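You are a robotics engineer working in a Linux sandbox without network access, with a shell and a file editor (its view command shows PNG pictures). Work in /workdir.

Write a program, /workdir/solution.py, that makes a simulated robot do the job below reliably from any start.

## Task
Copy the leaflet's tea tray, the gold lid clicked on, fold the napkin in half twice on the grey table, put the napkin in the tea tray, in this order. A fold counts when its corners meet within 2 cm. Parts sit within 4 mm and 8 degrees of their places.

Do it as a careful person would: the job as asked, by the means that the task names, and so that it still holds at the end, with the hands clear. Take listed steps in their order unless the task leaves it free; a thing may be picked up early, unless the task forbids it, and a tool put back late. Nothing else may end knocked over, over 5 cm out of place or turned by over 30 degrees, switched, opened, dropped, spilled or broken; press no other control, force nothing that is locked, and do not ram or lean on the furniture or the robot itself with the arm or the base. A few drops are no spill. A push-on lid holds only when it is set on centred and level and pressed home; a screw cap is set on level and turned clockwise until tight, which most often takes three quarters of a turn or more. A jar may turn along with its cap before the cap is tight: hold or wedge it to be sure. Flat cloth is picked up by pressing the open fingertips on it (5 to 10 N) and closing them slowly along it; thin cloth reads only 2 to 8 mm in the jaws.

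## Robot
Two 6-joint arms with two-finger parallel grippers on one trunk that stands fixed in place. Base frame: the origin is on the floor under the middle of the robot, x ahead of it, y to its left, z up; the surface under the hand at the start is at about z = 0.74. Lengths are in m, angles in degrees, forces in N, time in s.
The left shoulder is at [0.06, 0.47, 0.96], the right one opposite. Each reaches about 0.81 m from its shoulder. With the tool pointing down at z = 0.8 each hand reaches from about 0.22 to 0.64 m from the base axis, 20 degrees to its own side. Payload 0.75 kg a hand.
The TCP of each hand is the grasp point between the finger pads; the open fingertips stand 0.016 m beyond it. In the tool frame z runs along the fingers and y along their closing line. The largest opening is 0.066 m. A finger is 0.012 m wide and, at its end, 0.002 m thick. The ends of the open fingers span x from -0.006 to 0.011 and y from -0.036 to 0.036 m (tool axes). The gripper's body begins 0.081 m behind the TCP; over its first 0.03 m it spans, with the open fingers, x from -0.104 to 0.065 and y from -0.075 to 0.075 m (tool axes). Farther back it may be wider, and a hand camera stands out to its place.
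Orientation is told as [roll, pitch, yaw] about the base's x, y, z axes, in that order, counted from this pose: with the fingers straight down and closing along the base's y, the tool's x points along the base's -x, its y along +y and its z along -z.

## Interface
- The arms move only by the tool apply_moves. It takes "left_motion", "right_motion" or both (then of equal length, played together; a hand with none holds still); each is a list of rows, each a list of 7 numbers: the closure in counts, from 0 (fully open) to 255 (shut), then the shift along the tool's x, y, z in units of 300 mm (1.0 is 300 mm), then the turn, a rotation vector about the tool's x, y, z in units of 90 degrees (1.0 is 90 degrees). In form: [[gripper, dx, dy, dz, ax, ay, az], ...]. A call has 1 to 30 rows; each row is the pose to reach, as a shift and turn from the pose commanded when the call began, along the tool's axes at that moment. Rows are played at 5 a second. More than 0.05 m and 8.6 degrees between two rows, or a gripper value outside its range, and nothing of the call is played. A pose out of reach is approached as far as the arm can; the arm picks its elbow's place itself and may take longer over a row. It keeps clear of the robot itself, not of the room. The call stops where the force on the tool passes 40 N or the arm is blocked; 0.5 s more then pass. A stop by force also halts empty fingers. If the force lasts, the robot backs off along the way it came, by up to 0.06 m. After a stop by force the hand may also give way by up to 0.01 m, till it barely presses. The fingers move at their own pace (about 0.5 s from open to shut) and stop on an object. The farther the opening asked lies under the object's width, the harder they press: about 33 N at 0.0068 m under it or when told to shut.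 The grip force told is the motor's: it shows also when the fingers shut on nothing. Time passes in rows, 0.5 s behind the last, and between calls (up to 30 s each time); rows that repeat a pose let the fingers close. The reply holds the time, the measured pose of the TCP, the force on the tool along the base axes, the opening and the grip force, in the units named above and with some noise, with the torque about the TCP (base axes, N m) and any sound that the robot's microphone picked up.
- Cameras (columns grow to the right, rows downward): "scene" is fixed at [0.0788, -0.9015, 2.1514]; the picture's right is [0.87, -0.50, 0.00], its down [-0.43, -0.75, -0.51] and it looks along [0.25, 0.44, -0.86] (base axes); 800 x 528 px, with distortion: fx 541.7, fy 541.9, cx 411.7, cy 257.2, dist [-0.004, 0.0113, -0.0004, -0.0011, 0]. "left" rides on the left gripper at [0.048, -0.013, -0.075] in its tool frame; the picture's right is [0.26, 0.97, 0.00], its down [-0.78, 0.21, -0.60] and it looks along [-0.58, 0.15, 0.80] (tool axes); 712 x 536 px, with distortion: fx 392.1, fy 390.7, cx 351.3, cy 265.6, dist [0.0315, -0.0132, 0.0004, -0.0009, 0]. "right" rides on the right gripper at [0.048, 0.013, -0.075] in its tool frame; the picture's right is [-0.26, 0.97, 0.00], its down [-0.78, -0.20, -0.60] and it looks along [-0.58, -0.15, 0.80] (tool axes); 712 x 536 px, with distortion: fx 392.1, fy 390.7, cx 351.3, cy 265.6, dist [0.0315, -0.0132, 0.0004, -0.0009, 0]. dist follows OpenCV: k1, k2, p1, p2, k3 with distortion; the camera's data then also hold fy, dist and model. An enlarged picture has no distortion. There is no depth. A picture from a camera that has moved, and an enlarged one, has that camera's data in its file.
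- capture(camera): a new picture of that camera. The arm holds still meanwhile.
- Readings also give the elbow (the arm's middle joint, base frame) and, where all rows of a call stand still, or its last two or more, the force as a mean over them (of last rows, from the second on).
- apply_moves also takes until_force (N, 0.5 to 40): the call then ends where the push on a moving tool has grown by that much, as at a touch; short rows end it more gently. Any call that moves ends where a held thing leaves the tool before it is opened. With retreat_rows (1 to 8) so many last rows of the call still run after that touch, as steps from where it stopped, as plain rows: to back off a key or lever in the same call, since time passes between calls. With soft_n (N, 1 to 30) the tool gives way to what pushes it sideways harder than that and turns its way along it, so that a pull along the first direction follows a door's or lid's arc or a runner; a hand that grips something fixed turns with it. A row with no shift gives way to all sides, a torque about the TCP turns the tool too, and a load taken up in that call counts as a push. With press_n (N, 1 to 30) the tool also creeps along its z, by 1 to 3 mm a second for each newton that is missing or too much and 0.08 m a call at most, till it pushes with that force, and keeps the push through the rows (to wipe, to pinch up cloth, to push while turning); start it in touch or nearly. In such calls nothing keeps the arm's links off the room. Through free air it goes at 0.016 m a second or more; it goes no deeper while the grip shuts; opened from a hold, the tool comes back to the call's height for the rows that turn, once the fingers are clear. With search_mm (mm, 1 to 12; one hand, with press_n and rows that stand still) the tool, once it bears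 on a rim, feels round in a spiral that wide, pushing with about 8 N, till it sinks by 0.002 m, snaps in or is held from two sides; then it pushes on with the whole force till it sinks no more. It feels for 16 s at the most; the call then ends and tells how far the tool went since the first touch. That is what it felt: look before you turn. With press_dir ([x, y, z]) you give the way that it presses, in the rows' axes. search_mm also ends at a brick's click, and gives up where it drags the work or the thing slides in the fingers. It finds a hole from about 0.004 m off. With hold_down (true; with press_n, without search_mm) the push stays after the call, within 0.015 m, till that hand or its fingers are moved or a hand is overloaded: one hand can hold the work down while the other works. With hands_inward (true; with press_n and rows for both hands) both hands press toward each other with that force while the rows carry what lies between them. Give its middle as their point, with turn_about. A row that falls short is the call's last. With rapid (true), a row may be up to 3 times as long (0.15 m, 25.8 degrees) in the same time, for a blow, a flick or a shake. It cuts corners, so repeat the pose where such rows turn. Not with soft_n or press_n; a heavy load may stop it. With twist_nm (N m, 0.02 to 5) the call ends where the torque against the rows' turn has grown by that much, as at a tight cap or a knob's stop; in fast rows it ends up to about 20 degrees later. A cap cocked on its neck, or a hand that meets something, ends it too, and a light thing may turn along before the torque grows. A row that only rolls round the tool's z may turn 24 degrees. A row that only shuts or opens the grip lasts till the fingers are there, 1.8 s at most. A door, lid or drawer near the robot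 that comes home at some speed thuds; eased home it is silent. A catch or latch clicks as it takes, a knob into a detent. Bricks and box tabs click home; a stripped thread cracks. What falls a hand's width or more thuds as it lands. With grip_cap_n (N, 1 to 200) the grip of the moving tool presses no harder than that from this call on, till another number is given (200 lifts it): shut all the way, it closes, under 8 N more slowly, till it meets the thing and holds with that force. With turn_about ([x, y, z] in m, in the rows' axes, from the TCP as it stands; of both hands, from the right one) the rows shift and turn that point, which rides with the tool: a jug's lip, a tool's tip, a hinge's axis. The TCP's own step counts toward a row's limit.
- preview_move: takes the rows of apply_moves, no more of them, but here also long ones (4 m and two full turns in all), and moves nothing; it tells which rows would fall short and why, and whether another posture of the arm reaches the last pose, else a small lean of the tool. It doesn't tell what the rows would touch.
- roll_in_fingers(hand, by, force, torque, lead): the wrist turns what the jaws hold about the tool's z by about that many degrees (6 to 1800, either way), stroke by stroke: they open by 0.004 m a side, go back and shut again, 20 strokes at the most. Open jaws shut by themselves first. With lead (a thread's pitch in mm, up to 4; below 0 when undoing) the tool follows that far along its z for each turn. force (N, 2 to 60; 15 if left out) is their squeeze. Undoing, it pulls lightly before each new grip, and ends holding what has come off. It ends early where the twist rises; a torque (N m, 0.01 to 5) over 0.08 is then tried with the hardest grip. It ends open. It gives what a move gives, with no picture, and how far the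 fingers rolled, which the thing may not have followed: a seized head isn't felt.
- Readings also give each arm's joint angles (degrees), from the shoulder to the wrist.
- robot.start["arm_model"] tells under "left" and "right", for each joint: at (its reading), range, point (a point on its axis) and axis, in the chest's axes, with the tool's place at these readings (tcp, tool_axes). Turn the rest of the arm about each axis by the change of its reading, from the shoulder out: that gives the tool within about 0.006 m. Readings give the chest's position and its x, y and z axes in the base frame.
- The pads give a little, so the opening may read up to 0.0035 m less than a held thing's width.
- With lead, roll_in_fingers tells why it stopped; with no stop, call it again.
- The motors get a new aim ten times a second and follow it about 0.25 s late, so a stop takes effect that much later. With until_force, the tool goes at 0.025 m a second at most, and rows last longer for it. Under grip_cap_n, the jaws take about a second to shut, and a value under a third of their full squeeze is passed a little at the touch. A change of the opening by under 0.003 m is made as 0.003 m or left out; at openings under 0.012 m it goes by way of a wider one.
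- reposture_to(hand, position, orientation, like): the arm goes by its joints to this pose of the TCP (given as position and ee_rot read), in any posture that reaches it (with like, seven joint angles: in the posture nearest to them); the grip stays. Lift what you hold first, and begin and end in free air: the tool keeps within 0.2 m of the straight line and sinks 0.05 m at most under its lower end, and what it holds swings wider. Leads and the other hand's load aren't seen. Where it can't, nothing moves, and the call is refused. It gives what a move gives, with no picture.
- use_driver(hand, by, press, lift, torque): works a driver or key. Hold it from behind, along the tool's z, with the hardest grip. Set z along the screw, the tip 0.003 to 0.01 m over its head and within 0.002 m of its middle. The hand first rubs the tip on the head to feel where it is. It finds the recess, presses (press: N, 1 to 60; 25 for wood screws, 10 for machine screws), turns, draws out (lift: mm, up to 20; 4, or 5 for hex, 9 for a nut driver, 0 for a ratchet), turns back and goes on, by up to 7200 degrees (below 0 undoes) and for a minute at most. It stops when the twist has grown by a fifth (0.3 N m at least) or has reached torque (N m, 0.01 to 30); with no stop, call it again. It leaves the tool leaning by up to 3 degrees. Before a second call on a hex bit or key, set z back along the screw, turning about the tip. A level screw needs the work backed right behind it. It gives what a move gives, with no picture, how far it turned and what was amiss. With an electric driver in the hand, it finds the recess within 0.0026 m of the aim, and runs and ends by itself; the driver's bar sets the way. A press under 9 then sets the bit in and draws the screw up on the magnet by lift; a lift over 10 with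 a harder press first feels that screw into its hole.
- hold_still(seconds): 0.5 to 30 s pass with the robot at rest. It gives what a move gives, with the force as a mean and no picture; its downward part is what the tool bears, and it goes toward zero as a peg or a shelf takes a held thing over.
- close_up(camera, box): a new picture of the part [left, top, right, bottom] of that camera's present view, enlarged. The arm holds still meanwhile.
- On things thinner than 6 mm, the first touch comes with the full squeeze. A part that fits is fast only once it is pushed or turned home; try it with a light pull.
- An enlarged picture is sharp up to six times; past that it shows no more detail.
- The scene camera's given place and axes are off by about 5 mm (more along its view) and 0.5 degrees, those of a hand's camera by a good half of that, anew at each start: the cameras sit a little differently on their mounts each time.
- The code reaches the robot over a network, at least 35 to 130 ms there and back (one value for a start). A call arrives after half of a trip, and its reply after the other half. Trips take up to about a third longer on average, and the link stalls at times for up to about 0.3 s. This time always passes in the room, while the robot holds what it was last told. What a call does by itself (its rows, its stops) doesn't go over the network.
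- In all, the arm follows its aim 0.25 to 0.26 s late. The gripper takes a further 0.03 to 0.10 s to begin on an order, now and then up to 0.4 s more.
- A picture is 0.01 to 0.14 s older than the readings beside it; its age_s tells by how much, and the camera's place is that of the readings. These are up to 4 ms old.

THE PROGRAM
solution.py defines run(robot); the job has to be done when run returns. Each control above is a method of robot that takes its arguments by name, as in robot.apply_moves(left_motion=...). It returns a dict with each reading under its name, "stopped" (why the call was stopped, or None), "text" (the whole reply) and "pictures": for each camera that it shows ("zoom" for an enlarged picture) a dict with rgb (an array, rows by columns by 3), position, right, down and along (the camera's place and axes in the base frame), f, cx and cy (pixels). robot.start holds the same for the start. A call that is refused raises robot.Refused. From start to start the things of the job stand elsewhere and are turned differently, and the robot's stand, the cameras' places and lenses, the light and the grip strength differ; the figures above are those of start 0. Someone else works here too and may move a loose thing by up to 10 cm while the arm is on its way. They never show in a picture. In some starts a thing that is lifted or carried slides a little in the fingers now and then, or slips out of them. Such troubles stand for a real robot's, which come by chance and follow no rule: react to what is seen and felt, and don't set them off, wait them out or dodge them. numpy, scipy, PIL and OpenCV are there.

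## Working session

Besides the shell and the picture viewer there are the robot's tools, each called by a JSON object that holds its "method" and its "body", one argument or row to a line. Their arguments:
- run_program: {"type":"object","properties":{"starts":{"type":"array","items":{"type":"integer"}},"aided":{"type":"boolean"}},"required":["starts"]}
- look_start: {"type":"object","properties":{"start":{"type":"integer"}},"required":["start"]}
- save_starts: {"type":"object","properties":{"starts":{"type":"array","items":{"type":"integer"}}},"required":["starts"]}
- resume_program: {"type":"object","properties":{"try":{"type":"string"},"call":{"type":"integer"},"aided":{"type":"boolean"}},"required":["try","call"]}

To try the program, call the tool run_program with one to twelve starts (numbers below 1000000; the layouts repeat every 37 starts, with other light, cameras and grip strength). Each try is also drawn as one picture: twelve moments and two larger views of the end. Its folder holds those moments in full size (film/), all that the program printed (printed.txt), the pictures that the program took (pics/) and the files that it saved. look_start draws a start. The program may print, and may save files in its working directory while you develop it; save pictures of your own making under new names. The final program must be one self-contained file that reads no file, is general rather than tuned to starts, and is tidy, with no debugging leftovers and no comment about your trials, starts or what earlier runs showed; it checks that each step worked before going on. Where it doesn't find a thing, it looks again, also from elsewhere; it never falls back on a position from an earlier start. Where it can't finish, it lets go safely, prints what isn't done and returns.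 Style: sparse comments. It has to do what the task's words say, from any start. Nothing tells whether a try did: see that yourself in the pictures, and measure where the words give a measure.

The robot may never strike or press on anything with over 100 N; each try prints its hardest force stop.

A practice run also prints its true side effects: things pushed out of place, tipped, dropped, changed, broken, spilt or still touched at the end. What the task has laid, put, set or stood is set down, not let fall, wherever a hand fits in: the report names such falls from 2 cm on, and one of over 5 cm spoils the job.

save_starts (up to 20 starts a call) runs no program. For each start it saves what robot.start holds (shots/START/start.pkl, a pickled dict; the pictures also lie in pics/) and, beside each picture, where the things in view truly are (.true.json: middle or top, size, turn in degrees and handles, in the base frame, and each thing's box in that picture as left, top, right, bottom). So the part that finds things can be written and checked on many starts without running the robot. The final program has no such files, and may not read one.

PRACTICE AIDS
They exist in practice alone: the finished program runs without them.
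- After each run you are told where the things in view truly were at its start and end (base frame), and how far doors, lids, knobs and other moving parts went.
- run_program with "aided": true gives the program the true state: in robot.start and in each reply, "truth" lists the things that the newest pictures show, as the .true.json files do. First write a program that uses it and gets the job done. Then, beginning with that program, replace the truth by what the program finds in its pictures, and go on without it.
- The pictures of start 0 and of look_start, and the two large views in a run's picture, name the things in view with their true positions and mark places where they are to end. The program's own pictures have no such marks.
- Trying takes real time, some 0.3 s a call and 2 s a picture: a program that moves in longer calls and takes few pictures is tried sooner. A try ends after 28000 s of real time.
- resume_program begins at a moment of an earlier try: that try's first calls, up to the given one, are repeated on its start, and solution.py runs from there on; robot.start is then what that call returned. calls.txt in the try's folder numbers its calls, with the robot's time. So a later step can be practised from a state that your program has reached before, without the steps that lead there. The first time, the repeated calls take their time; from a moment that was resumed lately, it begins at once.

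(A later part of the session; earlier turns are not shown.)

```bash
cd /workdir; for r in 038 039 040 041 042 043; do d=$(ls -d runs/${r}_start* | head -1); echo "### $r"; awk '/^def main/,0' $d/solution.py | cut -c1-220 | head -14; done; awk '/def fold_again/,/self.lay\(/' runs/042_start12/solution.py | cut -c1-200 | head -70
```

```text
### 038
def main(robot):
    global GAPS,NAP,ZOOM,SPREAD
    def GAPS(tag): gaps(robot,tag)
    def NAP(): nap(robot,'  ')
    def ZOOM(p,h): zoom_at(robot,p,h)
    def SPREAD(): return spread(robot)
    k=variant(robot)
    s,inset,lean,t2,tilt1,mode,extra=[(8,10,33,1,0,'low',6),(8,10,33,1,0,'hang',2),(8,10,33,4,0,'hang',6),(11,10,33,1,0,'low',6),(11,10,33,4,0,'hang',4),(8,7.5,40,1,0,'low',9),
        (8,7.5,40,4,0,'hang',6),(0,7.5,40,1,0,'low',6),(0,7.5,40,4,0,'hang',6),(8,13,33,1,0,'low',4),(0,10,33,4,20,'hang',6),(0,10,33,4,-20,'low',6)][k]
    V.update(s=s/1000,lean=lean,inset=inset/1000,t2=t2/1000,tilt1=tilt1/1000,mode=mode,extra=extra/1000); LOG('VARIANT',V)
    b=prepare(robot); N=N5(b); R,L=b.right,b.left
    c=N.survey([(.45,.1),(.45,-.1)]).corners() if own(robot) is None else own(robot)[[1,2,3,0],:2]
    N.fold_once(N.pinch_midline(c),.445,.05); N.withdraw(); mid=np.array([.385,.05])
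    if hasattr(robot,'nap') and isinstance(robot.nap,np.ndarray): rect(mid,.086,.1715)
### 039
def main(robot):
    global GAPS,NAP,ZOOM,SPREAD
    def GAPS(tag): gaps(robot,tag)
    def NAP(): nap(robot,'  ')
    def ZOOM(p,h): zoom_at(robot,p,h)
    def SPREAD(): return spread(robot)
    k=variant(robot)
    li,ll,end,ext,h,t2=[(7,6,-20,0,18,4),(7,6,-20,0,18,7),(7,18,10,0,18,4),(7,18,10,40,18,4),(7,18,10,40,30,4),(7,18,10,0,12,7),(16,18,10,0,18,4),(16,18,10,40,18,7),(16,6,10,40,12,4),(28,18,10,40,18,4),(3,18,10,40,18,4),
    V.update(li=li/1000,ll=ll,end=end/1000,ext=ext/1000,h=h/1000,t2=t2/1000); LOG('VARIANT',list(V.values())); V.update(tilt1=0,mode='low',extra=.006); V['in']=.003
    b=prepare(robot); N=N5(b); R,L=b.right,b.left
    c=N.survey([(.45,.1),(.45,-.1)]).corners() if own(robot) is None else own(robot)[[1,2,3,0],:2]
    N.fold_once(N.pinch_midline(c),.445,.05); N.withdraw(); mid=np.array([.385,.05])
    if hasattr(robot,'nap') and isinstance(robot.nap,np.ndarray): rect(mid,.086,.1715)
    st=N.strip(mid); GAPS('FOLD 1')
### 040
def main(robot):
    global GAPS,NAP,ZOOM,SPREAD
    def GAPS(tag): gaps(robot,tag)
    def NAP(): nap(robot,'  ')
    def ZOOM(p,h): zoom_at(robot,p,h)
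    def SPREAD(): return spread(robot)
    k=variant(robot)
    row=[(3.5,3,42,2,0,(15,30)),(4.5,3,30,2,0,(15,30)),(5.5,3,42,2,-20,(15,30)),(3.5,4,30,6,0,(0,10)),(4.5,4,42,6,0,(0,10)),(5.5,4,42,2,0,(0,10)),(3.5,3,50,2,0,(0,10)),(4.5,3,30,2,-20,(0,10)),(5.5,3,30,2,0,(0,10)),(3.5,4
    V.update(zip(('in','t2','depth','extra','off'),np.array(row[:5])/1000)); V.update(rolls=row[5],tilt1=0,ll=18,end=.01,ext=0,h=.016); LOG('VARIANT',row)
    b=prepare(robot); N=N5(b); R,L=b.right,b.left
    c=N.survey([(.45,.1),(.45,-.1)]).corners() if own(robot) is None else own(robot)[[1,2,3,0],:2]
    N.fold_once(N.pinch_midline(c),.445,.05); N.withdraw(); mid=np.array([.385,.05])
    if hasattr(robot,'nap') and isinstance(robot.nap,np.ndarray): rect(mid,.086,.1715)
    st=N.strip(mid); GAPS('FOLD 1')
### 041
def main(robot):
    global GAPS,NAP,ZOOM,SPREAD
    def GAPS(tag): gaps(robot,tag)
    def NAP(): nap(robot,'  ')
    def ZOOM(p,h): zoom_at(robot,p,h)
    def SPREAD(): return spread(robot)
    k=variant(robot)
    row=[(1.5,2,1,5,30,0),(4.5,2,1,9,30,0),(7.5,2,0,5,40,0),(1.5,3,0,9,40,0),(4.5,3,1,5,30,15),(7.5,3,1,9,30,15),(3,2,0,5,30,-15),(6,2,0,9,30,-15),(3,3,1,5,40,15),(6,3,1,9,40,15),(3,1,0,13,30,0),(6,1,1,13,30,15)][k]
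    V.update(dl=row[0]/1000,dr=row[1]/1000,pin=row[2],F=row[3],H=row[4]/1000,rolls=(row[5],row[5]+10),tilt1=0,ll=18,end=.01,ext=0,h=.016,t2=.003,depth=.03,extra=.003,off=0); V['in']=.004; LOG('VARIANT',row)
    b=prepare(robot); N=N5(b); R,L=b.right,b.left
    c=N.survey([(.45,.1),(.45,-.1)]).corners() if own(robot) is None else own(robot)[[1,2,3,0],:2]
    N.fold_once(N.pinch_midline(c),.445,.05); N.withdraw(); mid=np.array([.385,.05])
    if hasattr(robot,'nap') and isinstance(robot.nap,np.ndarray): rect(mid,.086,.1715)
    st=N.strip(mid); GAPS('FOLD 1')
### 042
def main(robot):
    global GAPS,NAP,ZOOM,SPREAD
    def GAPS(tag): gaps(robot,tag)
    def NAP(): nap(robot,'  ')
    def ZOOM(p,h): zoom_at(robot,p,h)
    def SPREAD(): return spread(robot)
    k=variant(robot)
    row=[('A',11,0,0),('A',15,0,0),('A',20,0,0),('B',12,0,15),('B',16,0,30),('B',22,0,30),('C',4,12,0),('C',4,16,0),('C',4,22,0),('D',4,9,0),('D',4,13,0),('D',4,18,0)][k]
    V.update(mode=row[0],more=row[2]/1000,lift=row[3]/1000,dl=.003,dr=.001,F=9,H=.03,rolls=(0,10),tilt1=0,ll=18,end=.01,ext=0,h=.016,t2=.0015,depth=.03,extra=.003,off=0); V['in']=row[1]/1000; LOG('VARIANT',row)
    b=prepare(robot); N=N5(b); R,L=b.right,b.left
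    c=N.survey([(.45,.1),(.45,-.1)]).corners() if own(robot) is None else own(robot)[[1,2,3,0],:2]
    N.fold_once(N.pinch_midline(c),.445,.05); N.withdraw(); mid=np.array([.385,.05])
    if hasattr(robot,'nap') and isinstance(robot.nap,np.ndarray): rect(mid,.086,.1715)
    st=N.strip(mid); GAPS('FOLD 1')
### 043
def main(robot):
    global GAPS,NAP,ZOOM,SPREAD,OWN
    def OWN(): return own(robot)
    def GAPS(tag): gaps(robot,tag)
    def NAP(): nap(robot,'  ')
    def ZOOM(p,h): zoom_at(robot,p,h)
    def SPREAD(): return spread(robot)
    k=variant(robot)
    row=[(12,0,30,0,5),(12,0,10,12,5),(16,0,30,0,8),(16,0,10,18,8),(12,-2,30,0,3),(12,-2,10,12,3),(16,-2,30,0,5),(16,-2,10,18,5),(12,2,30,0,8),(12,2,10,18,8),(16,2,30,0,3),(16,2,10,12,3)][k]
    V.update(li=.016,dl=.002,dr=.001,F=9,H=.033,rolls=(5,15),tilt1=0,end=.02,h=.016,t2=row[1]/1000,rt=row[2],stand=row[3]/1000,Fa=row[4],depth=.03,extra=.003); V['in']=row[0]/1000; LOG('VARIANT',row)
    b=prepare(robot); N=N5(b); R,L=b.right,b.left
    c=N.survey([(.45,.1),(.45,-.1)]).corners() if own(robot) is None else own(robot)[[1,2,3,0],:2]
    N.fold_once(N.pinch_midline(c),.445,.05); N.withdraw(); mid=np.array([.385,.05])
    if hasattr(robot,'nap') and isinstance(robot.nap,np.ndarray): rect(mid,.086,.1715)
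    def fold_again(self, corners):
        """Raises the strip's near end, which draws the far end nearer, and carries it over to the far end."""
        along = unit(corners[1] + corners[2] - corners[0] - corners[3])
        self.pinch_end(corners, along)
        self.lift(self.arms, 0.016, 0.004 * along)
        starts = {arm: arm.tips()[:2] for arm in self.arms}
        width = norm(starts[self.left] - starts[self.right])

        def pose(points, ahead, height, tilt=0.0):
            axes = {arm: turn(at(turned(along, 90), 0) * np.radians(tilt)) @ hand_axes(heading_of(along) - 90 * arm.outward, 26) for arm in self.arms}
            return {arm: arm.tilted(at(points[arm] + ahead * along, self.floor[arm] + height), axes[arm], along) for arm in self.arms}

        glide([pose(starts, 0, 0.06), pose(starts, -0.01, 0.155)], 0.01)
        glide([pose(starts, 0.09, 0.125)], 0.012)
        far = {arm: self.far_corner(arm, along) for arm in self.arms}
        GAPS('2 mid'); REL(self.left); LOG('  far', [(far[a] * 1000).round().tolist() for a in self.arms], FAR())  #D
        across = unit(far[self.left] - far[self.right] + 2 * width * turned(along, 90))
        along = turned(across, -90)
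        goal = far[self.left] - INSET * across - 0.038 * along
        goals = {self.left: goal, self.right: goal - width * across}
        glide([pose(goals, -0.04, 0.07, V['tilt'] / 2), pose(goals, -0.008, 0.03, V['tilt']), pose(goals, 0, 0.015, V['tilt'])], 0.012)
        self.left.look(); GAPS('2 laid'); LOG('  tips', [((a.tips()[:2] - goals[a]) * 1000).round().tolist() for a in self.arms], [a.read('wrist_force') for a in self.arms]); REL(self.left)  #D
        send({arm: [arm.aim] for arm in self.arms}, [V['rel']])
        self.left.look()  #D
        glide([pose(goals, V['sweep'], 0.015, V['tilt']), pose(goals, V['sweep'], 0.05, V['tilt'] / 2)], 0.006)
        self.left.look(); GAPS('2 free')  #D
        for arm in self.arms:
            arm.open_to(0)
            arm.resync()
        starts = {self.left: goals[self.left] - 0.004 * across, self.right: goals[self.right] + 0.008 * across}
        glide([pose(starts, -0.026, 0.05), pose(starts, -0.026, 0.005)], 0.01)
        forces = dict.fromkeys(self.arms, 3)
        press(forces)
        self.work_jaws(forces, FULL_OPENING, -along)
        self.lift(self.arms, 0.04)
        self.left.look(); GAPS('2 spread')  #D
        self.withdraw()
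        return far[self.left] - 0.086 * along - 0.082 * across, along

    def put_in_tray(self, outline):
        """Draws the folded napkin by its last crease over the rim into the basin."""
        arm, tray, corners, depth = self.right, self.bench.tray, outline.corners(), 0.04
        along = unit(corners[1] - corners[0])
        inward, crease = turned(along, 90), corners[:2].mean(0)
        band = (outline.rim[abs((outline.rim - crease) @ along) < 0.02] - crease) @ inward
        point = crease + (np.median(band[band < 0.08]) + depth / 2 - 0.008) * inward
        poses = {arm: (point, turn(at(along, 0) * np.radians(2)) @ hand_axes(heading_of(along), 20))}
        self.approach(poses, depth + 0.016)
        self.touch_down({arm: poses[arm]}, {arm: 5})
        arm.look(); GAPS('3 pressed')  #D
        self.work_jaws({arm: 5}, 0, inward)
        LOG('PINCH 3', arm.read('opening')); arm.look(); GAPS('3 pinched')  #D
        self.lift([arm], 0.02)
        self.lift([arm], 0.038, -0.01 * inward)
        basin = tray.place + tray.axes @ at(BASIN.mean(0), 0)

        def pose(y, height, roll):
            return {arm: (basin + tray.axes @ [0, y, height], turn(np.radians([roll, 0, 0])) @ hand_axes(0, 8))}

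        end = depth - 0.105
        glide([pose(min(TRAY_HALF[1] + 0.03, arm.tips()[1] - basin[1] - 0.05), 0.04, 15), pose(TRAY_HALF[1] - 0.06, 0.045, 15)], 0.01)
        arm.look(); GAPS('3 rim')  #D
        glide([pose(end + 0.04, 0.038, 15), pose(end, 0.02, 30)], 0.01)
        arm.look(); GAPS('3 laid')  #D
        arm.set_opening(0.018)
        glide([pose(end - depth, 0.035, 30), pose(end - depth - 0.01, 0.08, 20)], 0.008)
        arm.open_to(FULL_OPENING)


import pickle, traceback
```

```bash
cd /workdir; ls; wc -l src/*.py dev/util2.py dev/t_c.py dev/t_all.py; cat dev/mk.sh; cat dev/util2.py; cat dev/t_c.py; cat dev/t_all.py
```

```text
dev
pics
runs
shots
solution.py
src
start0
  119 src/a_kin.py
  383 src/b_see.py
  249 src/c_arm.py
  536 src/d_job.py
  456 src/e_cloth.py
   29 src/f_run.py
   33 dev/util2.py
    7 dev/t_c.py
    2 dev/t_all.py
 1814 total
#!/bin/bash
cd /workdir; (cat src/[a-e]_*.py; sed 's/^def run(robot)/def whole(robot)/' src/f_run.py; cat dev/rec.py dev/util2.py dev/$1.py) > solution.py; python -c "import ast;ast.parse(open('solution.py').read())"

def truth(robot,name): return [t for t in robot.truth if t['name']==name]
def zoom_at(robot,P,half):
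    p=robot.start['pictures']['scene']; q=np.array([p['right'],p['down'],p['along']])@(np.array(P)-p['position'])
    c=q[:2]/q[2]*p['f']+[p['cx'],p['cy']]; h=max(half/q[2]*p['f'],44)
    c=np.clip(c,[1.5*h,h],[800-1.5*h,528-h])
    return robot.close_up(camera='scene',box=[int(c[0]-1.5*h),int(c[1]-h),int(c[0]+1.5*h),int(c[1]+h)])
LAYOUTS={0: [0.337, 0.706, 0.357, -0.218], 1: [0.383, 0.282, 0.285, -0.044], 2: [0.38, 0.452, 0.287, -0.018], 3: [0.279, 0.757, 0.284, -0.046], 4: [0.343, 0.239, 0.342, -0.083], 5: [0.309, 0.173, 0.34, -0.089], 6: [0.373, 0.188, 0.339, -0.097], 7: [0.354, 0.223, 0.284, -0.049], 8: [0.399, 0.237, 0.283, -0.051], 9: [0.244, 0.777, 0.283, -0.054], 10: [0.37, 0.194, 0.347, -0.059], 11: [0.317, 0.157, 0.268, -0.109], 12: [0.338, 0.34, 0.348, -0.044], 13: [0.395, 0.221, 0.348, -0.051], 14: [0.339, 0.701, 0.418, -0.235], 15: [0.345, 0.694, 0.267, -0.111], 16: [0.341, 0.7, 0.318, -0.153], 17: [0.318, 0.726, 0.333, -0.118], 18: [0.359, 0.214, 0.285, -0.041], 19: [0.46, 0.352, 0.339, -0.098], 20: [0.416, 0.328, 0.287, -0.024], 21: [0.352, 0.274, 0.346, -0.061], 22: [0.334, 0.252, 0.337, -0.104], 23: [0.359, 0.213, 0.344, -0.078], 24: [0.406, 0.316, 0.349, -0.041], 25: [0.398, 0.306, 0.35, -0.033], 26: [0.377, 0.179, 0.333, -0.116], 27: [0.365, 0.204, 0.33, -0.127], 28: [0.372, 0.191, 0.267, -0.111], 29: [0.357, 0.217, 0.344, -0.072], 30: [0.334, 0.253, 0.339, -0.095], 31: [0.381, 0.17, 0.324, -0.141], 32: [0.392, 0.359, 0.347, -0.054], 33: [0.343, 0.694, 0.392, -0.244], 34: [0.359, 0.288, 0.287, -0.028], 35: [0.286, 0.752, 0.279, -0.074], 36: [0.364, 0.205, 0.274, -0.091]}
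def which(robot): return min(LAYOUTS,key=lambda i:norm(np.array(robot.start['left_position'][:2]+robot.start['right_position'][:2])-LAYOUTS[i]))
SC12={12: (-0.3769, 1.0848), 49: (0.3934, -0.9767), 86: (-0.6427, 0.8131), 123: (0.0127, -1.225), 160: (-0.4568, 0.7088), 197: (0.0865, -1.0333), 234: (0.0844, -0.0973), 271: (0.0328, 0.0136), 308: (0.1175, -0.895), 345: (0.2874, -0.9891), 382: (0.1424, -0.6385), 419: (-0.1519, -0.9445)}
def variant(robot):
    if 'KK' in globals(): return KK
    p=robot.start['pictures'].get('scene',{'position':[0,0]})['position'][:2]; v=list(SC12.values())
    return min(range(len(v)),key=lambda i:norm(np.subtract(p,v[i])))
def spread(robot):
    k=own(robot); return None if k is None else int(1000*norm(k[:,None]-k).max())

def own(robot):
    t=truth(robot,'napkin'); return np.array(t[0]['own_corners']) if t and 'own_corners' in t[0] else None
ROBOT=[None]
def GAPS(tag):
    robot=ROBOT[0]; t=truth(robot,'napkin') if robot.truth else None
    if t and 'own_corners' in t[0]:
        k=np.array(t[0]['own_corners'])*1000; LOG(tag,'GAPS',str([(k[j]-k[i]).round().astype(int).tolist() for i,j in((0,3),(1,2),(0,1),(3,2))]).replace(', ',','),'S',int(norm(k[:,None]-k).max()),'top',t[0].get('top_z'))
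    else: LOG(tag)
def prepare(robot):
    b=Bench(robot); robot.bench=b; ROBOT[0]=robot; b.survey()
    b.park(b.right)
    b.travel(b.left,b.view_pose(b.left,at((.38,-.12),.74),.33,-10)); v=b.left.look(); f=v.fit_tray(b.tray.place,b.tray.axes,[.012,.012,.006,.02,.02,.03])
    if f.share>.48 and f.count>80: b.tray.seen(v,f); b.calibrate()
    LOG('left sees tray',round(f.share,2),f.count)
    return b
V=dict(li=.016,dl=.008,dr=.001,F=9,H=.033,lt=10,rt=10,stand=.018,gap=.02,wx=.086,push=.014,s=.01,sx=.08,sy=.025,drag=0,keep=0); V['in']=.0075
def main(robot):
    k=variant(robot)
    v=[(7,5,10,0,12),(7,7.5,25,0,18),(7,10,10,40,24),(11,5,25,40,18),(11,7.5,10,0,24),(11,10,25,0,12),(11,7.5,25,40,12),(11,12,10,40,18),(16,5,10,0,18),(16,7.5,10,40,12),(16,10,25,40,24),(16,7.5,25,0,24)][k]
    s,ins,rt,drag,stand=v
    V.update(dl=.006,s=s/1000,rt=rt,drag=drag/1000,stand=stand/1000,no_undo=1); V['in']=ins/1000; LOG('VARIANT',v)
    b=prepare(robot); N=Napkin(b)
    N.fold_once(); N.fold_again(); N.put_in_tray()
def main(robot):
    ROBOT[0]=robot; whole(robot)
```

```bash
cd /workdir; cat src/e_cloth.py
```

```text
CLOTH_Z, CELL, SIDE = TABLE_Z + 0.002, 0.002, 0.343
CLOTH_AREA = (0.12, -0.72), (0.82, 0.42)
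RIDGE_OPENING = 0.053
X, Y = np.eye(2)


def turned(vector, degrees):
    return about_z(np.radians(degrees))[:2, :2] @ vector


def heading_of(vector):
    return np.degrees(np.arctan2(vector[1], vector[0]))


def rolled(axes, degrees):
    return turn(np.radians([degrees, 0, 0])) @ axes


def orange(view, colours, redder=0.1):
    tones = np.log((colours + 5) / (view.arm.grey + 5))
    return (tones[..., 0] - tones[..., 2] > 0.5) & (tones[..., 0] - tones[..., 1] > redder) & (colours[..., 0] > 30)


def edge_beyond(view, point, out, z, span=0.008):
    """How far beyond the point the cloth ends, or None if that does not show."""
    steps = np.arange(-0.02, 0.02, 0.0004)
    points = point + np.linspace(-span, span, 9)[:, None, None] * turned(out, 90) + steps[:, None] * out
    pixels = view.project(np.dstack([points, np.full(points.shape[:2], z)]))
    cloth, shown = orange(view, view.sample(pixels)), view.shows(pixels)
    ends = cloth[:, :-1] & ~cloth[:, 1:] & shown[:, :-1] & shown[:, 1:]
    found = [steps[np.flatnonzero(line)[-1]] + 0.0002 for line in ends if line.any()]
    return np.median(found) if len(found) > 2 else None


def cloth_before_fingers(view, offsets):
    """How far the cloth reaches out from the fingertips toward the camera, at offsets along their closing line."""
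    place, axes = view.tool
    steps, tip = np.arange(-0.006, 0.025, 0.0004), place + axes @ [0.0086, 0, 0.015]
    points = tip + np.multiply.outer(offsets, at(unit(axes[:2, 1]), 0))[:, None] + steps[:, None] * at(unit(axes[:2, 0]), 0)
    colours = view.sample(view.project(points))
    return np.where(orange(view, colours) & (colours[..., 0] > 45), steps, steps[0]).max(1)


def attempt(step, tries=4):
    for _ in range(tries - 1):
        try:
            return step()
        except Trouble as trouble:
            print(trouble)
    return step()


class Outline:
    """The napkin's outline on the table or in the tray, gathered from pictures."""

    def __init__(self, bench, in_tray=False):
        self.bench, self.in_tray, self.votes = bench, in_tray, 0
        self.rim, self.unseen = np.zeros((0, 2)), np.zeros((0, 2))

    def add(self, view):
        z = CLOTH_Z + 0.008 * self.in_tray
        points, colours, shown = view.from_above(z, *CLOTH_AREA, CELL)
        rays = unit(view.eye - points)
        slopes = rays / rays[..., 2:]
        if self.in_tray:
            cloth = orange(view, colours, 0.33) & self.bench.over_tray(points, 0.04)
        else:
            cloth = orange(view, colours) & ~self.bench.over_tray(points, 0.004) & ~self.bench.over_tray(points + TRAY_HEIGHT * slopes, 0.004)
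        for thing in self.bench.obstacles():
            offsets, flat = (thing.place - points)[..., :2], slopes[..., :2]
            heights = np.clip((offsets * flat).sum(2) / (norm(flat) ** 2 + 1e-9), 0, thing.place[2] + thing.kind.height - z)
            shown &= norm(offsets - flat * heights[..., None]) > thing.kind.radius + 0.004
        shown &= rays[..., 2] > 0.5
        self.votes = self.votes + np.where(cloth, 1, -1) * shown * (rays[..., 2] / norm(view.eye - points)) ** 3
        blobs = cv2.morphologyEx((self.votes > 0).astype(np.uint8), cv2.MORPH_OPEN, np.ones((3, 3)))
        contours = cv2.findContours(blobs, cv2.RETR_EXTERNAL, cv2.CHAIN_APPROX_NONE)[0]
        contours = [c for c in contours if points[c[:, 0, 1], c[:, 0, 0], 0].min() < 0.62 and len(c) > 30]
        if contours:
            columns, rows = max(contours, key=cv2.contourArea)[:, 0].T
            self.rim = points[rows, columns, :2]
            self.unseen = self.rim[cv2.dilate((self.votes == 0).astype(np.uint8), np.ones((5, 5)))[rows, columns] > 0]

    def box(self):
        """The axes of the smallest rectangle around it, the first one roughly ahead, and its size along them."""
        axes = about_z(np.radians((cv2.minAreaRect(self.rim.astype(np.float32))[2] + 45) % 90 - 45))[:2, :2]
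        return axes, np.ptp(self.rim @ axes, axis=0)

    def corners(self):
        """Near right, far right, far left and near left."""
        return self.rim[np.argmax(self.rim @ self.box()[0] @ box_corners((-1, -1), (1, 1)).T, 0)]

    def corner_near(self, corner, middle):
        near = self.rim[norm(self.rim - corner) < 0.04]
        found = near[np.argmax(near @ (corner - middle))] if len(near) else None
        return None if found is None or np.any(norm(self.unseen - found) < 0.008) else found


class Napkin:
    """Folds the napkin and lays it in the tray. Each fold is made by lifting the cloth at its midline till both halves
    hang, and laying them down together."""

    def __init__(self, bench):
        self.bench, self.arms, self.left, self.right = bench, bench.arms, bench.left, bench.right
        self.floor = {arm: CLOTH_Z for arm in self.arms}
        self.middle = self.crease = self.outline = None

    def look_at(self, arm, points, heading, outline):
        """Adds a picture that shows the points, from as near and as steep as can be."""
        points, best = np.c_[points, [CLOTH_Z] * len(points)], None
        middle = points.mean(0)
        for distance in (0.16, 0.2, 0.25, 0.3, 0.36, 0.42):
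            for swivel in range(-120, 121, 15):
                pose = self.bench.view_pose(arm, middle, distance, swivel)
                if pose and self.bench.free(pose):
                    rays = compose(pose, arm.camera)[0] - points
                    cost = 200 * max(0.025 - arm.margins(pose, points).min(), 0) + 5 * (norm(rays) ** 2 / rays[:, 2]).max()
                    cost += abs(arm.bearing(middle) + swivel - heading) / 150
                    if best is None or cost < best[0]:
                        best = cost, pose
        if best:
            arm.open_to(FULL_OPENING)
            self.bench.travel(arm, best[1])
            arm.resync()
            outline.add(arm.look())
        return outline

    def complete(self, outline, looks=8):
        """Looks wherever the outline is still unseen."""
        guesses = [(0.4, 0.1), (0.4, -0.1), (0.55, 0.0), (0.3, 0.0), (0.45, 0.25), (0.5, -0.2), (0.3, 0.2), (0.6, 0.15)]
        for swivel, guess in zip([0, 0, 30, -30, 50, -50, 15, -15][:looks], guesses):
            if len(outline.rim) and len(outline.unseen) < 6:
                break
            near = (norm(outline.unseen[:, None] - outline.unseen) < 0.08).sum(1)
            point = at(outline.unseen[np.argmax(near)] if len(near) else guess, CLOTH_Z)
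            arm = self.left if point[1] > 0.03 else self.right
            self.bench.park(self.bench.other(arm))
            arm.open_to(FULL_OPENING)
            poses = (self.bench.view_pose(arm, point, distance, angle) for distance in (0.36, 0.25) for angle in (swivel, 0))
            self.bench.travel(arm, next((pose for pose in poses if pose and self.bench.free(pose)), self.bench.rest_pose(arm)))
            outline.add(arm.look())
        if not len(outline.rim):
            raise GiveUp("the napkin was not found")
        return outline

    def find(self):
        self.bench.napkin = self.complete(Outline(self.bench), 5).corners()
        self.middle = self.bench.napkin.mean(0)
        LOG('napkin', (self.bench.napkin * 1000).round().tolist())

    def above(self, poses, height):
        return {arm: (at(point, self.floor[arm] + height), axes) for arm, (point, axes) in poses.items()}

    def approach(self, poses, opening, height):
        for arm, (tips, axes) in self.above(poses, height).items():
            arm.open_to(opening)
            self.bench.travel(arm, (tips - axes @ PINCH, axes))
            arm.resync()

    def edge_shift(self, arm, point, out, within):
        """How far outward of the expected point the hovering hand sees the cloth's edge."""
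        shift = edge_beyond(arm.look(), point, out, self.floor[arm], 0.016)
        LOG('  edge', arm.side, shift and round(shift * 1000, 1))
        if shift is None or abs(shift) > within:
            raise Trouble("the napkin is not where it was")
        return shift

    def touch_down(self, poses, forces):
        glide([self.above(poses, 0.009)], 0.01)
        for arm, (tips, axes) in self.above(poses, 0.006).items():
            arm.settle(tips - axes @ PINCH, axes, 0.001, 2)
        glide([self.above(poses, 0.001)], 0.003)
        press({arm: forces[arm] for arm in poses})

    def lift(self, arms, height, shift=(0, 0)):
        glide([self.above({arm: (arm.tips()[:2] + shift, arm.pose()[1]) for arm in arms}, height)], 0.007)
        for arm in arms:
            arm.resync()

    def withdraw(self):
        for arm in self.arms:
            arm.open_to(FULL_OPENING)
            arm.resync()
        glide([{arm: (arm.tips() + [0.02, 0.05 * arm.outward, 0.05], arm.pose()[1]) for arm in self.arms}], 0.025)

    @staticmethod
    def work_jaws(forces, opening, still=(0, 0)):
        """Slowly moves the pressed fingertips to an opening. The finger that lies toward `still` stays where it is."""
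        for _ in range(5):
            start, end = max(arm.read("opening") for arm in forces), max(opening, 0.014)
            widths = np.r_[np.linspace(start, end, 2 + int(abs(start - end) / 0.0052)) if abs(start - end) > 0.004 else [], opening]
            shifts = (start - np.r_[widths[1:], opening]) / 2 + 0.003 * np.sign(start - opening)
            poses = {arm: forward(arm.side, arm.aim) for arm in forces}
            plans = {arm: [inverse(arm.side, place + shift * at(still, 0), axes) for shift in shifts] for arm, (place, axes) in poses.items()}
            stopped = send(plans, widths)["stopped"]
            if not stopped or "reach" in stopped:
                break
            for arm in forces:
                arm.open_to(min(other.read("opening") for other in forces))
            press(forces)
        for arm in forces:
            arm.open_to(opening)

    @staticmethod
    def slide(shifts, force):
        """Presses the fingertips on the cloth and slides them along the table."""
        goals = {arm: arm.tips()[:2] + shift for arm, shift in shifts.items()}
        press(dict.fromkeys(goals, force))
        for _ in range(3):
            shifts = {arm: at(goal - arm.tips()[:2], 0) for arm, goal in goals.items()}
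            LOG('  slide', [(shift[:2] * 1000).round(1).tolist() for shift in shifts.values()])
            longest, poses = max(map(norm, shifts.values())), {arm: forward(arm.side, arm.aim) for arm in goals}
            if longest < 0.0015:
                break
            shares = np.linspace(0, 1, 3 + int(longest / 0.008))[1:]
            play({arm: [inverse(arm.side, place + share * shifts[arm], axes) for share in shares] for arm, (place, axes) in poses.items()})

    def undo_pinch(self, forces, why, opening=RIDGE_OPENING, still=(0, 0)):
        press(forces)
        self.work_jaws(forces, opening, still)
        self.lift(list(forces), 0.05)
        raise Trouble(why)

    def lay(self, pose, way, pace):
        """Runs the hands briskly along a way of (ahead, height), so that the hanging cloth trails out flat behind them."""
        for arm in self.arms:
            arm.resync()
        run = np.r_[0, np.cumsum(norm(np.diff(way, axis=0)))]
        marks = np.r_[np.linspace(0, run[-1] - 0.012, 1 + int(np.ceil((run[-1] - 0.012) / pace)))[1:], run[-1] - 0.003, run[-1]]
        stops = [pose(np.interp(mark, run, way[:, 0]), np.interp(mark, run, way[:, 1]), mark / run[-1]) for mark in marks]
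        plans = {arm: arm.aims_for([arm.drawn_in(tips - axes @ PINCH, axes) for tips, axes in (stop[arm] for stop in stops)]) for arm in self.arms}
        if send(plans, rapid=True)["stopped"]:
            glide(stops[-1:], 0.02)

    def side_axes(self, arm, point, heading, lean):
        """Axes leaning toward a heading, by as much more as the reach needs."""
        for more in range(0, 26, 2):
            axes = hand_axes(heading, lean + more)
            if arm.reaches(at(point, CLOTH_Z) - axes @ PINCH, axes, 0.007):
                break
        return axes

    def side_middle(self, arm, corners, heading):
        """The middle of the edge on the hand's side, as that hand sees it from close by."""
        expected = corners[2:] if arm is self.left else corners[:2]
        outline, found = self.look_at(arm, expected, heading, Outline(self.bench)), []
        for corner in expected:
            seen = outline.corner_near(corner, corners.mean(0))
            if seen is None:
                seen = self.look_at(arm, [corner], heading, Outline(self.bench)).corner_near(corner, corners.mean(0))
            if seen is None or norm(seen - corner) > 0.025:
                raise Trouble("the napkin is not where it was")
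            found.append(seen)
        LOG('  corners', arm.side, ((found - expected) * 1000).round().tolist(), round(norm(found[0] - found[1]) * 1000))
        return np.mean(found, 0)

    def pinch_flat(self):
        """Pinches up the flat napkin's midline at its left and right edges."""
        corners = self.complete(Outline(self.bench)).corners()
        along, poses = unit(corners[1] + corners[2] - corners[0] - corners[3]), {}
        outs = {arm: arm.outward * turned(along, 90) for arm in self.arms}
        for arm, out in outs.items():
            self.bench.park(self.bench.other(arm))
            point = self.side_middle(arm, corners, heading_of(-out)) - 0.015 * out
            poses[arm] = point, self.side_axes(arm, point, heading_of(-out), 14)
        self.approach(poses, RIDGE_OPENING, 0.03)
        for arm, out in outs.items():
            self.edge_shift(arm, poses[arm][0] + 0.015 * out, out, 0.009)
        forces = dict.fromkeys(self.arms, 7)
        self.touch_down(poses, forces)
        self.work_jaws(forces, 0)
        LOG('PINCH 1', [arm.read('opening') for arm in self.arms], [np.round(arm.tips() * 1000).tolist() for arm in self.arms])
        if min(arm.read("opening") for arm in self.arms) < 0.0006:
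            self.undo_pinch(forces, "the napkin's midline was not caught")
        for arm, (_, axes) in poses.items():
            self.floor[arm] = arm.tips()[2] - 0.001 - 0.005 * abs(axes[2, 0])
        return min(corners[:, 0].min(), self.bench.tray.place[0] - TRAY_HALF[0])

    def fold_once(self):
        near = max(0.275, attempt(self.pinch_flat) - 0.008)
        half = norm(self.left.tips() - self.right.tips()) / 2 + 0.0015
        self.middle = np.array([near + SIDE / 4, 0.05])

        def pose(ahead, height, share=0.0):
            tilt = about_y(np.radians(8 * max(2 * share - 1, 0)))
            return {arm: arm.tilted(at(self.middle + [ahead - 0.131, arm.outward * half], self.floor[arm] + height),
                                    tilt @ hand_axes(-90 * arm.outward, 14), -X) for arm in self.arms}

        self.lift(self.arms, 0.02)
        glide([{arm: arm.tilted(at(arm.tips(), TABLE_Z + 0.187), arm.pose()[1], X) for arm in self.arms}], 0.012)
        glide([pose(0, 0.185), pose(0, 0.165)], 0.012)
        self.lay(pose, np.array([(0, 0.165), (0.085, 0.151), (0.125, 0.122), (0.17, 0.072), (0.215, 0.014)]), 0.04)
        send({arm: [arm.aim] for arm in self.arms}, [0.018])
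        glide([pose(0.239, 0.018, 1), pose(0.243, 0.04)], 0.008)
        if V['s']:
            half -= V['sy']
            glide([pose(0.243 - V['sx'], 0.04)], 0.02)
            self.left.look(); GAPS('1 laid')  #D
            glide([pose(0.243 - V['sx'], 0.012), pose(0.243 - V['sx'], 0.003)], 0.008)
            self.slide(dict.fromkeys(self.arms, V['s'] * X), 4)
            self.lift(self.arms, 0.03)
        self.withdraw()
        self.bench.park(self.left)

    def see_strip(self):
        """The middles of the once folded napkin's open edge and crease, and the direction of its length."""
        outline = Outline(self.bench)
        self.bench.park(self.left)
        self.look_at(self.right, self.middle + box_corners((-0.086, -0.172), (0.086, -0.02)), 30, outline)
        self.bench.park(self.right)
        self.look_at(self.left, self.middle + box_corners((-0.086, -0.02), (0.086, 0.172)), 0, outline)
        corners = self.complete(outline).corners()
        self.middle, along = corners.mean(0), unit(corners[2] + corners[3] - corners[0] - corners[1])
        depths, lengths = (outline.rim - self.middle) @ turned(along, -90), (outline.rim - self.middle) @ along
        size = outline.box()[1]
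        LOG('  strip', (size * 1000).round(), round(heading_of(along)), (self.middle * 1000).round()); GAPS('FOLD 1')
        if size[0] > SIDE / 2 + 0.06 or abs(size[1] - SIDE) > 0.06:
            raise GiveUp("the first fold went wrong")
        middles = []
        for side in (-1, 1):
            edge = np.median(depths[(abs(lengths) < 0.03) & (depths * side > 0)])
            ends = lengths[abs(depths - edge + side * 0.028) < 0.008]
            middles.append(self.middle + edge * turned(along, -90) + (ends.max() + ends.min()) / 2 * along)
        LOG('  skew', round((middles[1] - middles[0]) @ along * 1000, 1))
        return *middles, along

    def pinch_strip(self):
        """Pinches up the strip's midline at the crease, and so near the open edge that the fingers drag both layers."""
        left, right = self.arms
        near, far, along = self.see_strip()
        across, forces = turned(along, -90), {left: 9, right: 7}
        poses = {left: (far - V['li'] * across + V['dl'] * along, hand_axes(heading_of(across), 6)),
                 right: (near + (V['in'] + 0.0022) * across + V['dr'] * along, hand_axes(heading_of(across) + 2, 40))}
        self.approach(poses, RIDGE_OPENING, 0.025)
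        shift, touching = self.edge_shift(right, near, -across, 0.012), self.arms
        for again in (True, True, False):
            poses[right] = poses[right][0] - shift * across, poses[right][1]
            self.touch_down({arm: poses[arm] for arm in touching}, forces)
            insets = cloth_before_fingers(right.look(), np.array([-1, 1]) * (right.read("opening") / 2 - 0.003))
            LOG('  inset', (insets * 1000).round(1))
            shift, touching = np.clip(insets.mean() - V['in'] - 0.0005, -0.004, 0.004), [right]
            if not again or abs(shift) < 0.0016:
                break
            self.lift(touching, 0.012)
        LOG('  pressed', [((a.tips()[:2] - poses[a][0]) * 1000).round(1).tolist() for a in self.arms])
        self.work_jaws(forces, 0)
        reaches = cloth_before_fingers(right.look(), np.array([-12, 12, -3, -1.5, 0, 1.5, 3]) / 1000)
        GAPS('2 pinched'); LOG('  notch', (reaches * 1000).round(), [arm.read('opening') for arm in self.arms], [((a.tips()[:2] - poses[a][0]) * 1000).round(1).tolist() for a in self.arms])
        if V.pop('force_undo', 0): self.undo_pinch(forces, "forced")  #D
        if V.get('no_undo'): return  #D
        if reaches[:2].min() - reaches[2:].min() < 0.004 or min(arm.read("opening") for arm in self.arms) < 0.0006:
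            self.undo_pinch(forces, "the fingers did not catch both layers")

    def fold_again(self):
        attempt(self.pinch_strip, 5)
        left, right = self.arms
        half = norm(left.tips() - right.tips()) / 2 - 0.001
        x, start, end = right.tips()[0] + half, (left.tips() + right.tips())[1] / 2, 0.02

        def pose(ahead, height, share=0.0):
            y = end + 0.215 - ahead
            axes = {left: rolled(hand_axes(0, np.interp(y, (0.02, 0.12), (16, 6))), V['lt'] * share), right: rolled(hand_axes(0, 40), V['rt'] * share)}
            return {arm: arm.tilted(np.array([x + arm.outward * half, y, self.floor[arm] + height]), axes[arm], Y) for arm in self.arms}

        self.lift(self.arms, 0.02)
        ahead = end + 0.215 - start
        glide([pose(ahead, 0.05), pose(ahead - 0.01, 0.12), pose(ahead - 0.02, 0.19)], 0.012)
        right.look(); GAPS('2 hang0')  #D
        glide([pose(0, 0.186), pose(0, 0.168)], 0.012)
        self.lay(pose, np.array([(0, 0.168), (0.095, 0.144), (0.132, 0.119), (0.17, 0.072), (0.215, 0.016 + 0.3 * V['drag'])]), 0.045)
        right.look(); GAPS('2 laid')  #D
        stop = 0.211 + V['drag']
        glide([pose(stop, 0.009, 1)], 0.004 + 0.1 * V['drag'])
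        right.look(); GAPS('2 down')  #D
        self.crease, self.middle = (left.tips() + right.tips())[1] / 2, np.array([x, end - V['drag'] + 0.07])
        send({arm: [arm.aim] for arm in self.arms}, [0.024])
        glide([pose(stop, 0.05, V['keep'])], 0.008)
        self.withdraw()
        self.see_square()

    def see_square(self):
        self.bench.park(self.right)
        self.outline = self.complete(self.look_at(self.left, self.middle + box_corners((-0.1, -0.1), (0.1, 0.1)), -50, Outline(self.bench)))
        self.middle = self.outline.corners().mean(0)
        self.bench.park(self.left)
        LOG('  square', (self.outline.box()[1] * 1000).round(), ((self.outline.corners() - [0, self.crease]) * 1000).round().tolist()); GAPS('FOLD 2')

    def pinch_square(self):
        """Pinches the last crease: the inner finger holds all layers down while the outer one sweeps the crease up to it."""
        arm, rim = self.right, self.outline.rim
        x = self.outline.corners()[:2, 0].mean()
        edge = np.array([x, rim[abs(rim[:, 0] - x) < 0.02, 1].min()])
        opening = V['stand'] + V['gap']
        point = edge + (V['stand'] - opening / 2) * Y
        axes, forces = rolled(self.side_axes(arm, point, 0, 20), 2), {arm: V['F']}
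        self.approach({arm: (point, axes)}, opening, 0.05)
        LOG('  crease edge', round((self.crease - edge[1]) * 1000))
        try:
            poses = {arm: (point - self.edge_shift(arm, edge, -Y, 0.018) * Y, axes)}
            self.touch_down(poses, forces)
            self.work_jaws(forces, 0, Y)
            LOG('PINCH 3', arm.read('opening')); arm.look(); GAPS('3 pinched')
            if arm.read("opening") < 0.0006:
                self.undo_pinch(forces, "the folded napkin was not caught", opening, Y)
        except Trouble:
            self.see_square()
            raise

    def put_in_tray(self):
        """Draws the folded napkin by its last crease over the rim into the basin."""
        attempt(self.pinch_square)
        arm, tray, xs = self.right, self.bench.tray, self.outline.rim[:, 0]
        x = BASIN[:, 0].mean() + 0.004 + np.clip(arm.tips()[0] - (xs.min() + xs.max()) / 2, -0.005, 0.015)

        def pose(y, height, roll):
            return {arm: arm.tilted(self.bench.on_tray([x, y, height]), tray.axes @ rolled(hand_axes(0, 8), roll), Y)}

        self.lift([arm], 0.02)
        self.lift([arm], V['H'] - 0.002, -0.01 * Y)
        arm.look(); GAPS('3 lifted')  #D
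        before = min(TRAY_HALF[1] + 0.03, arm.tips()[1] - tray.place[1] - 0.05)
        glide([pose(before, V['H'], 5), pose(0.09, V['H'] + 0.003, 5), pose(-0.03, V['H'] - 0.002, 5), pose(-0.07, 0.02, 15)], 0.01)
        arm.look(); GAPS('3 laid')  #D
        arm.set_opening(0.018)
        glide([pose(-0.095, 0.03, 15), pose(-0.105, 0.08, 15)], 0.008)
        self.square_up()

    def see_in_tray(self):
        """The napkin's outline in the tray's frame."""
        tray, outline = self.bench.tray, Outline(self.bench, True)
        points = tray.place[:2] + box_corners(BASIN[0] + [0, 0.07], BASIN[1]) @ tray.axes[:2, :2].T
        for heading in (20, 70, -30):
            self.look_at(self.right, points, heading, outline)
            if len(outline.rim) and len(outline.unseen) < 6:
                break
            points = outline.unseen[::5] if len(outline.unseen) else points
        if not len(outline.rim):
            raise GiveUp("the napkin is not in the tray")
        rim = (outline.rim - tray.place[:2]) @ tray.axes[:2, :2]
        LOG('  in tray', ((rim.min(0) - BASIN[0]) * 1000).round(), ((rim.max(0) - BASIN[1]) * 1000).round(), (outline.box()[1] * 1000).round(), len(outline.unseen)); GAPS('IN TRAY')
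        return rim

    def square_up(self):
        """Slides the napkin's loose edges against the basin's wall, which evens out the layers."""
        arm, rim = self.right, self.see_in_tray()
        low, high = rim.min(0), rim.max(0)
        start = np.array([low[0] + V['wx'], high[1] - 0.055])
        goal = start + [BASIN[:, 0].mean() - (low[0] + high[0]) / 2, BASIN[1, 1] - high[1] + V['push']]
        self.floor[arm] = TABLE_Z + 0.008
        poses = {arm: (self.bench.on_tray(at(start, 0))[:2], hand_axes(20, 6))}
        self.approach(poses, 0.012, 0.04)
        glide([self.above(poses, 0.012), self.above(poses, 0.003)], 0.008)
        self.slide({arm: (self.bench.on_tray(at(goal, 0)) - arm.tips())[:2]}, 4)
        self.lift([arm], 0.06)
        self.see_in_tray()
```

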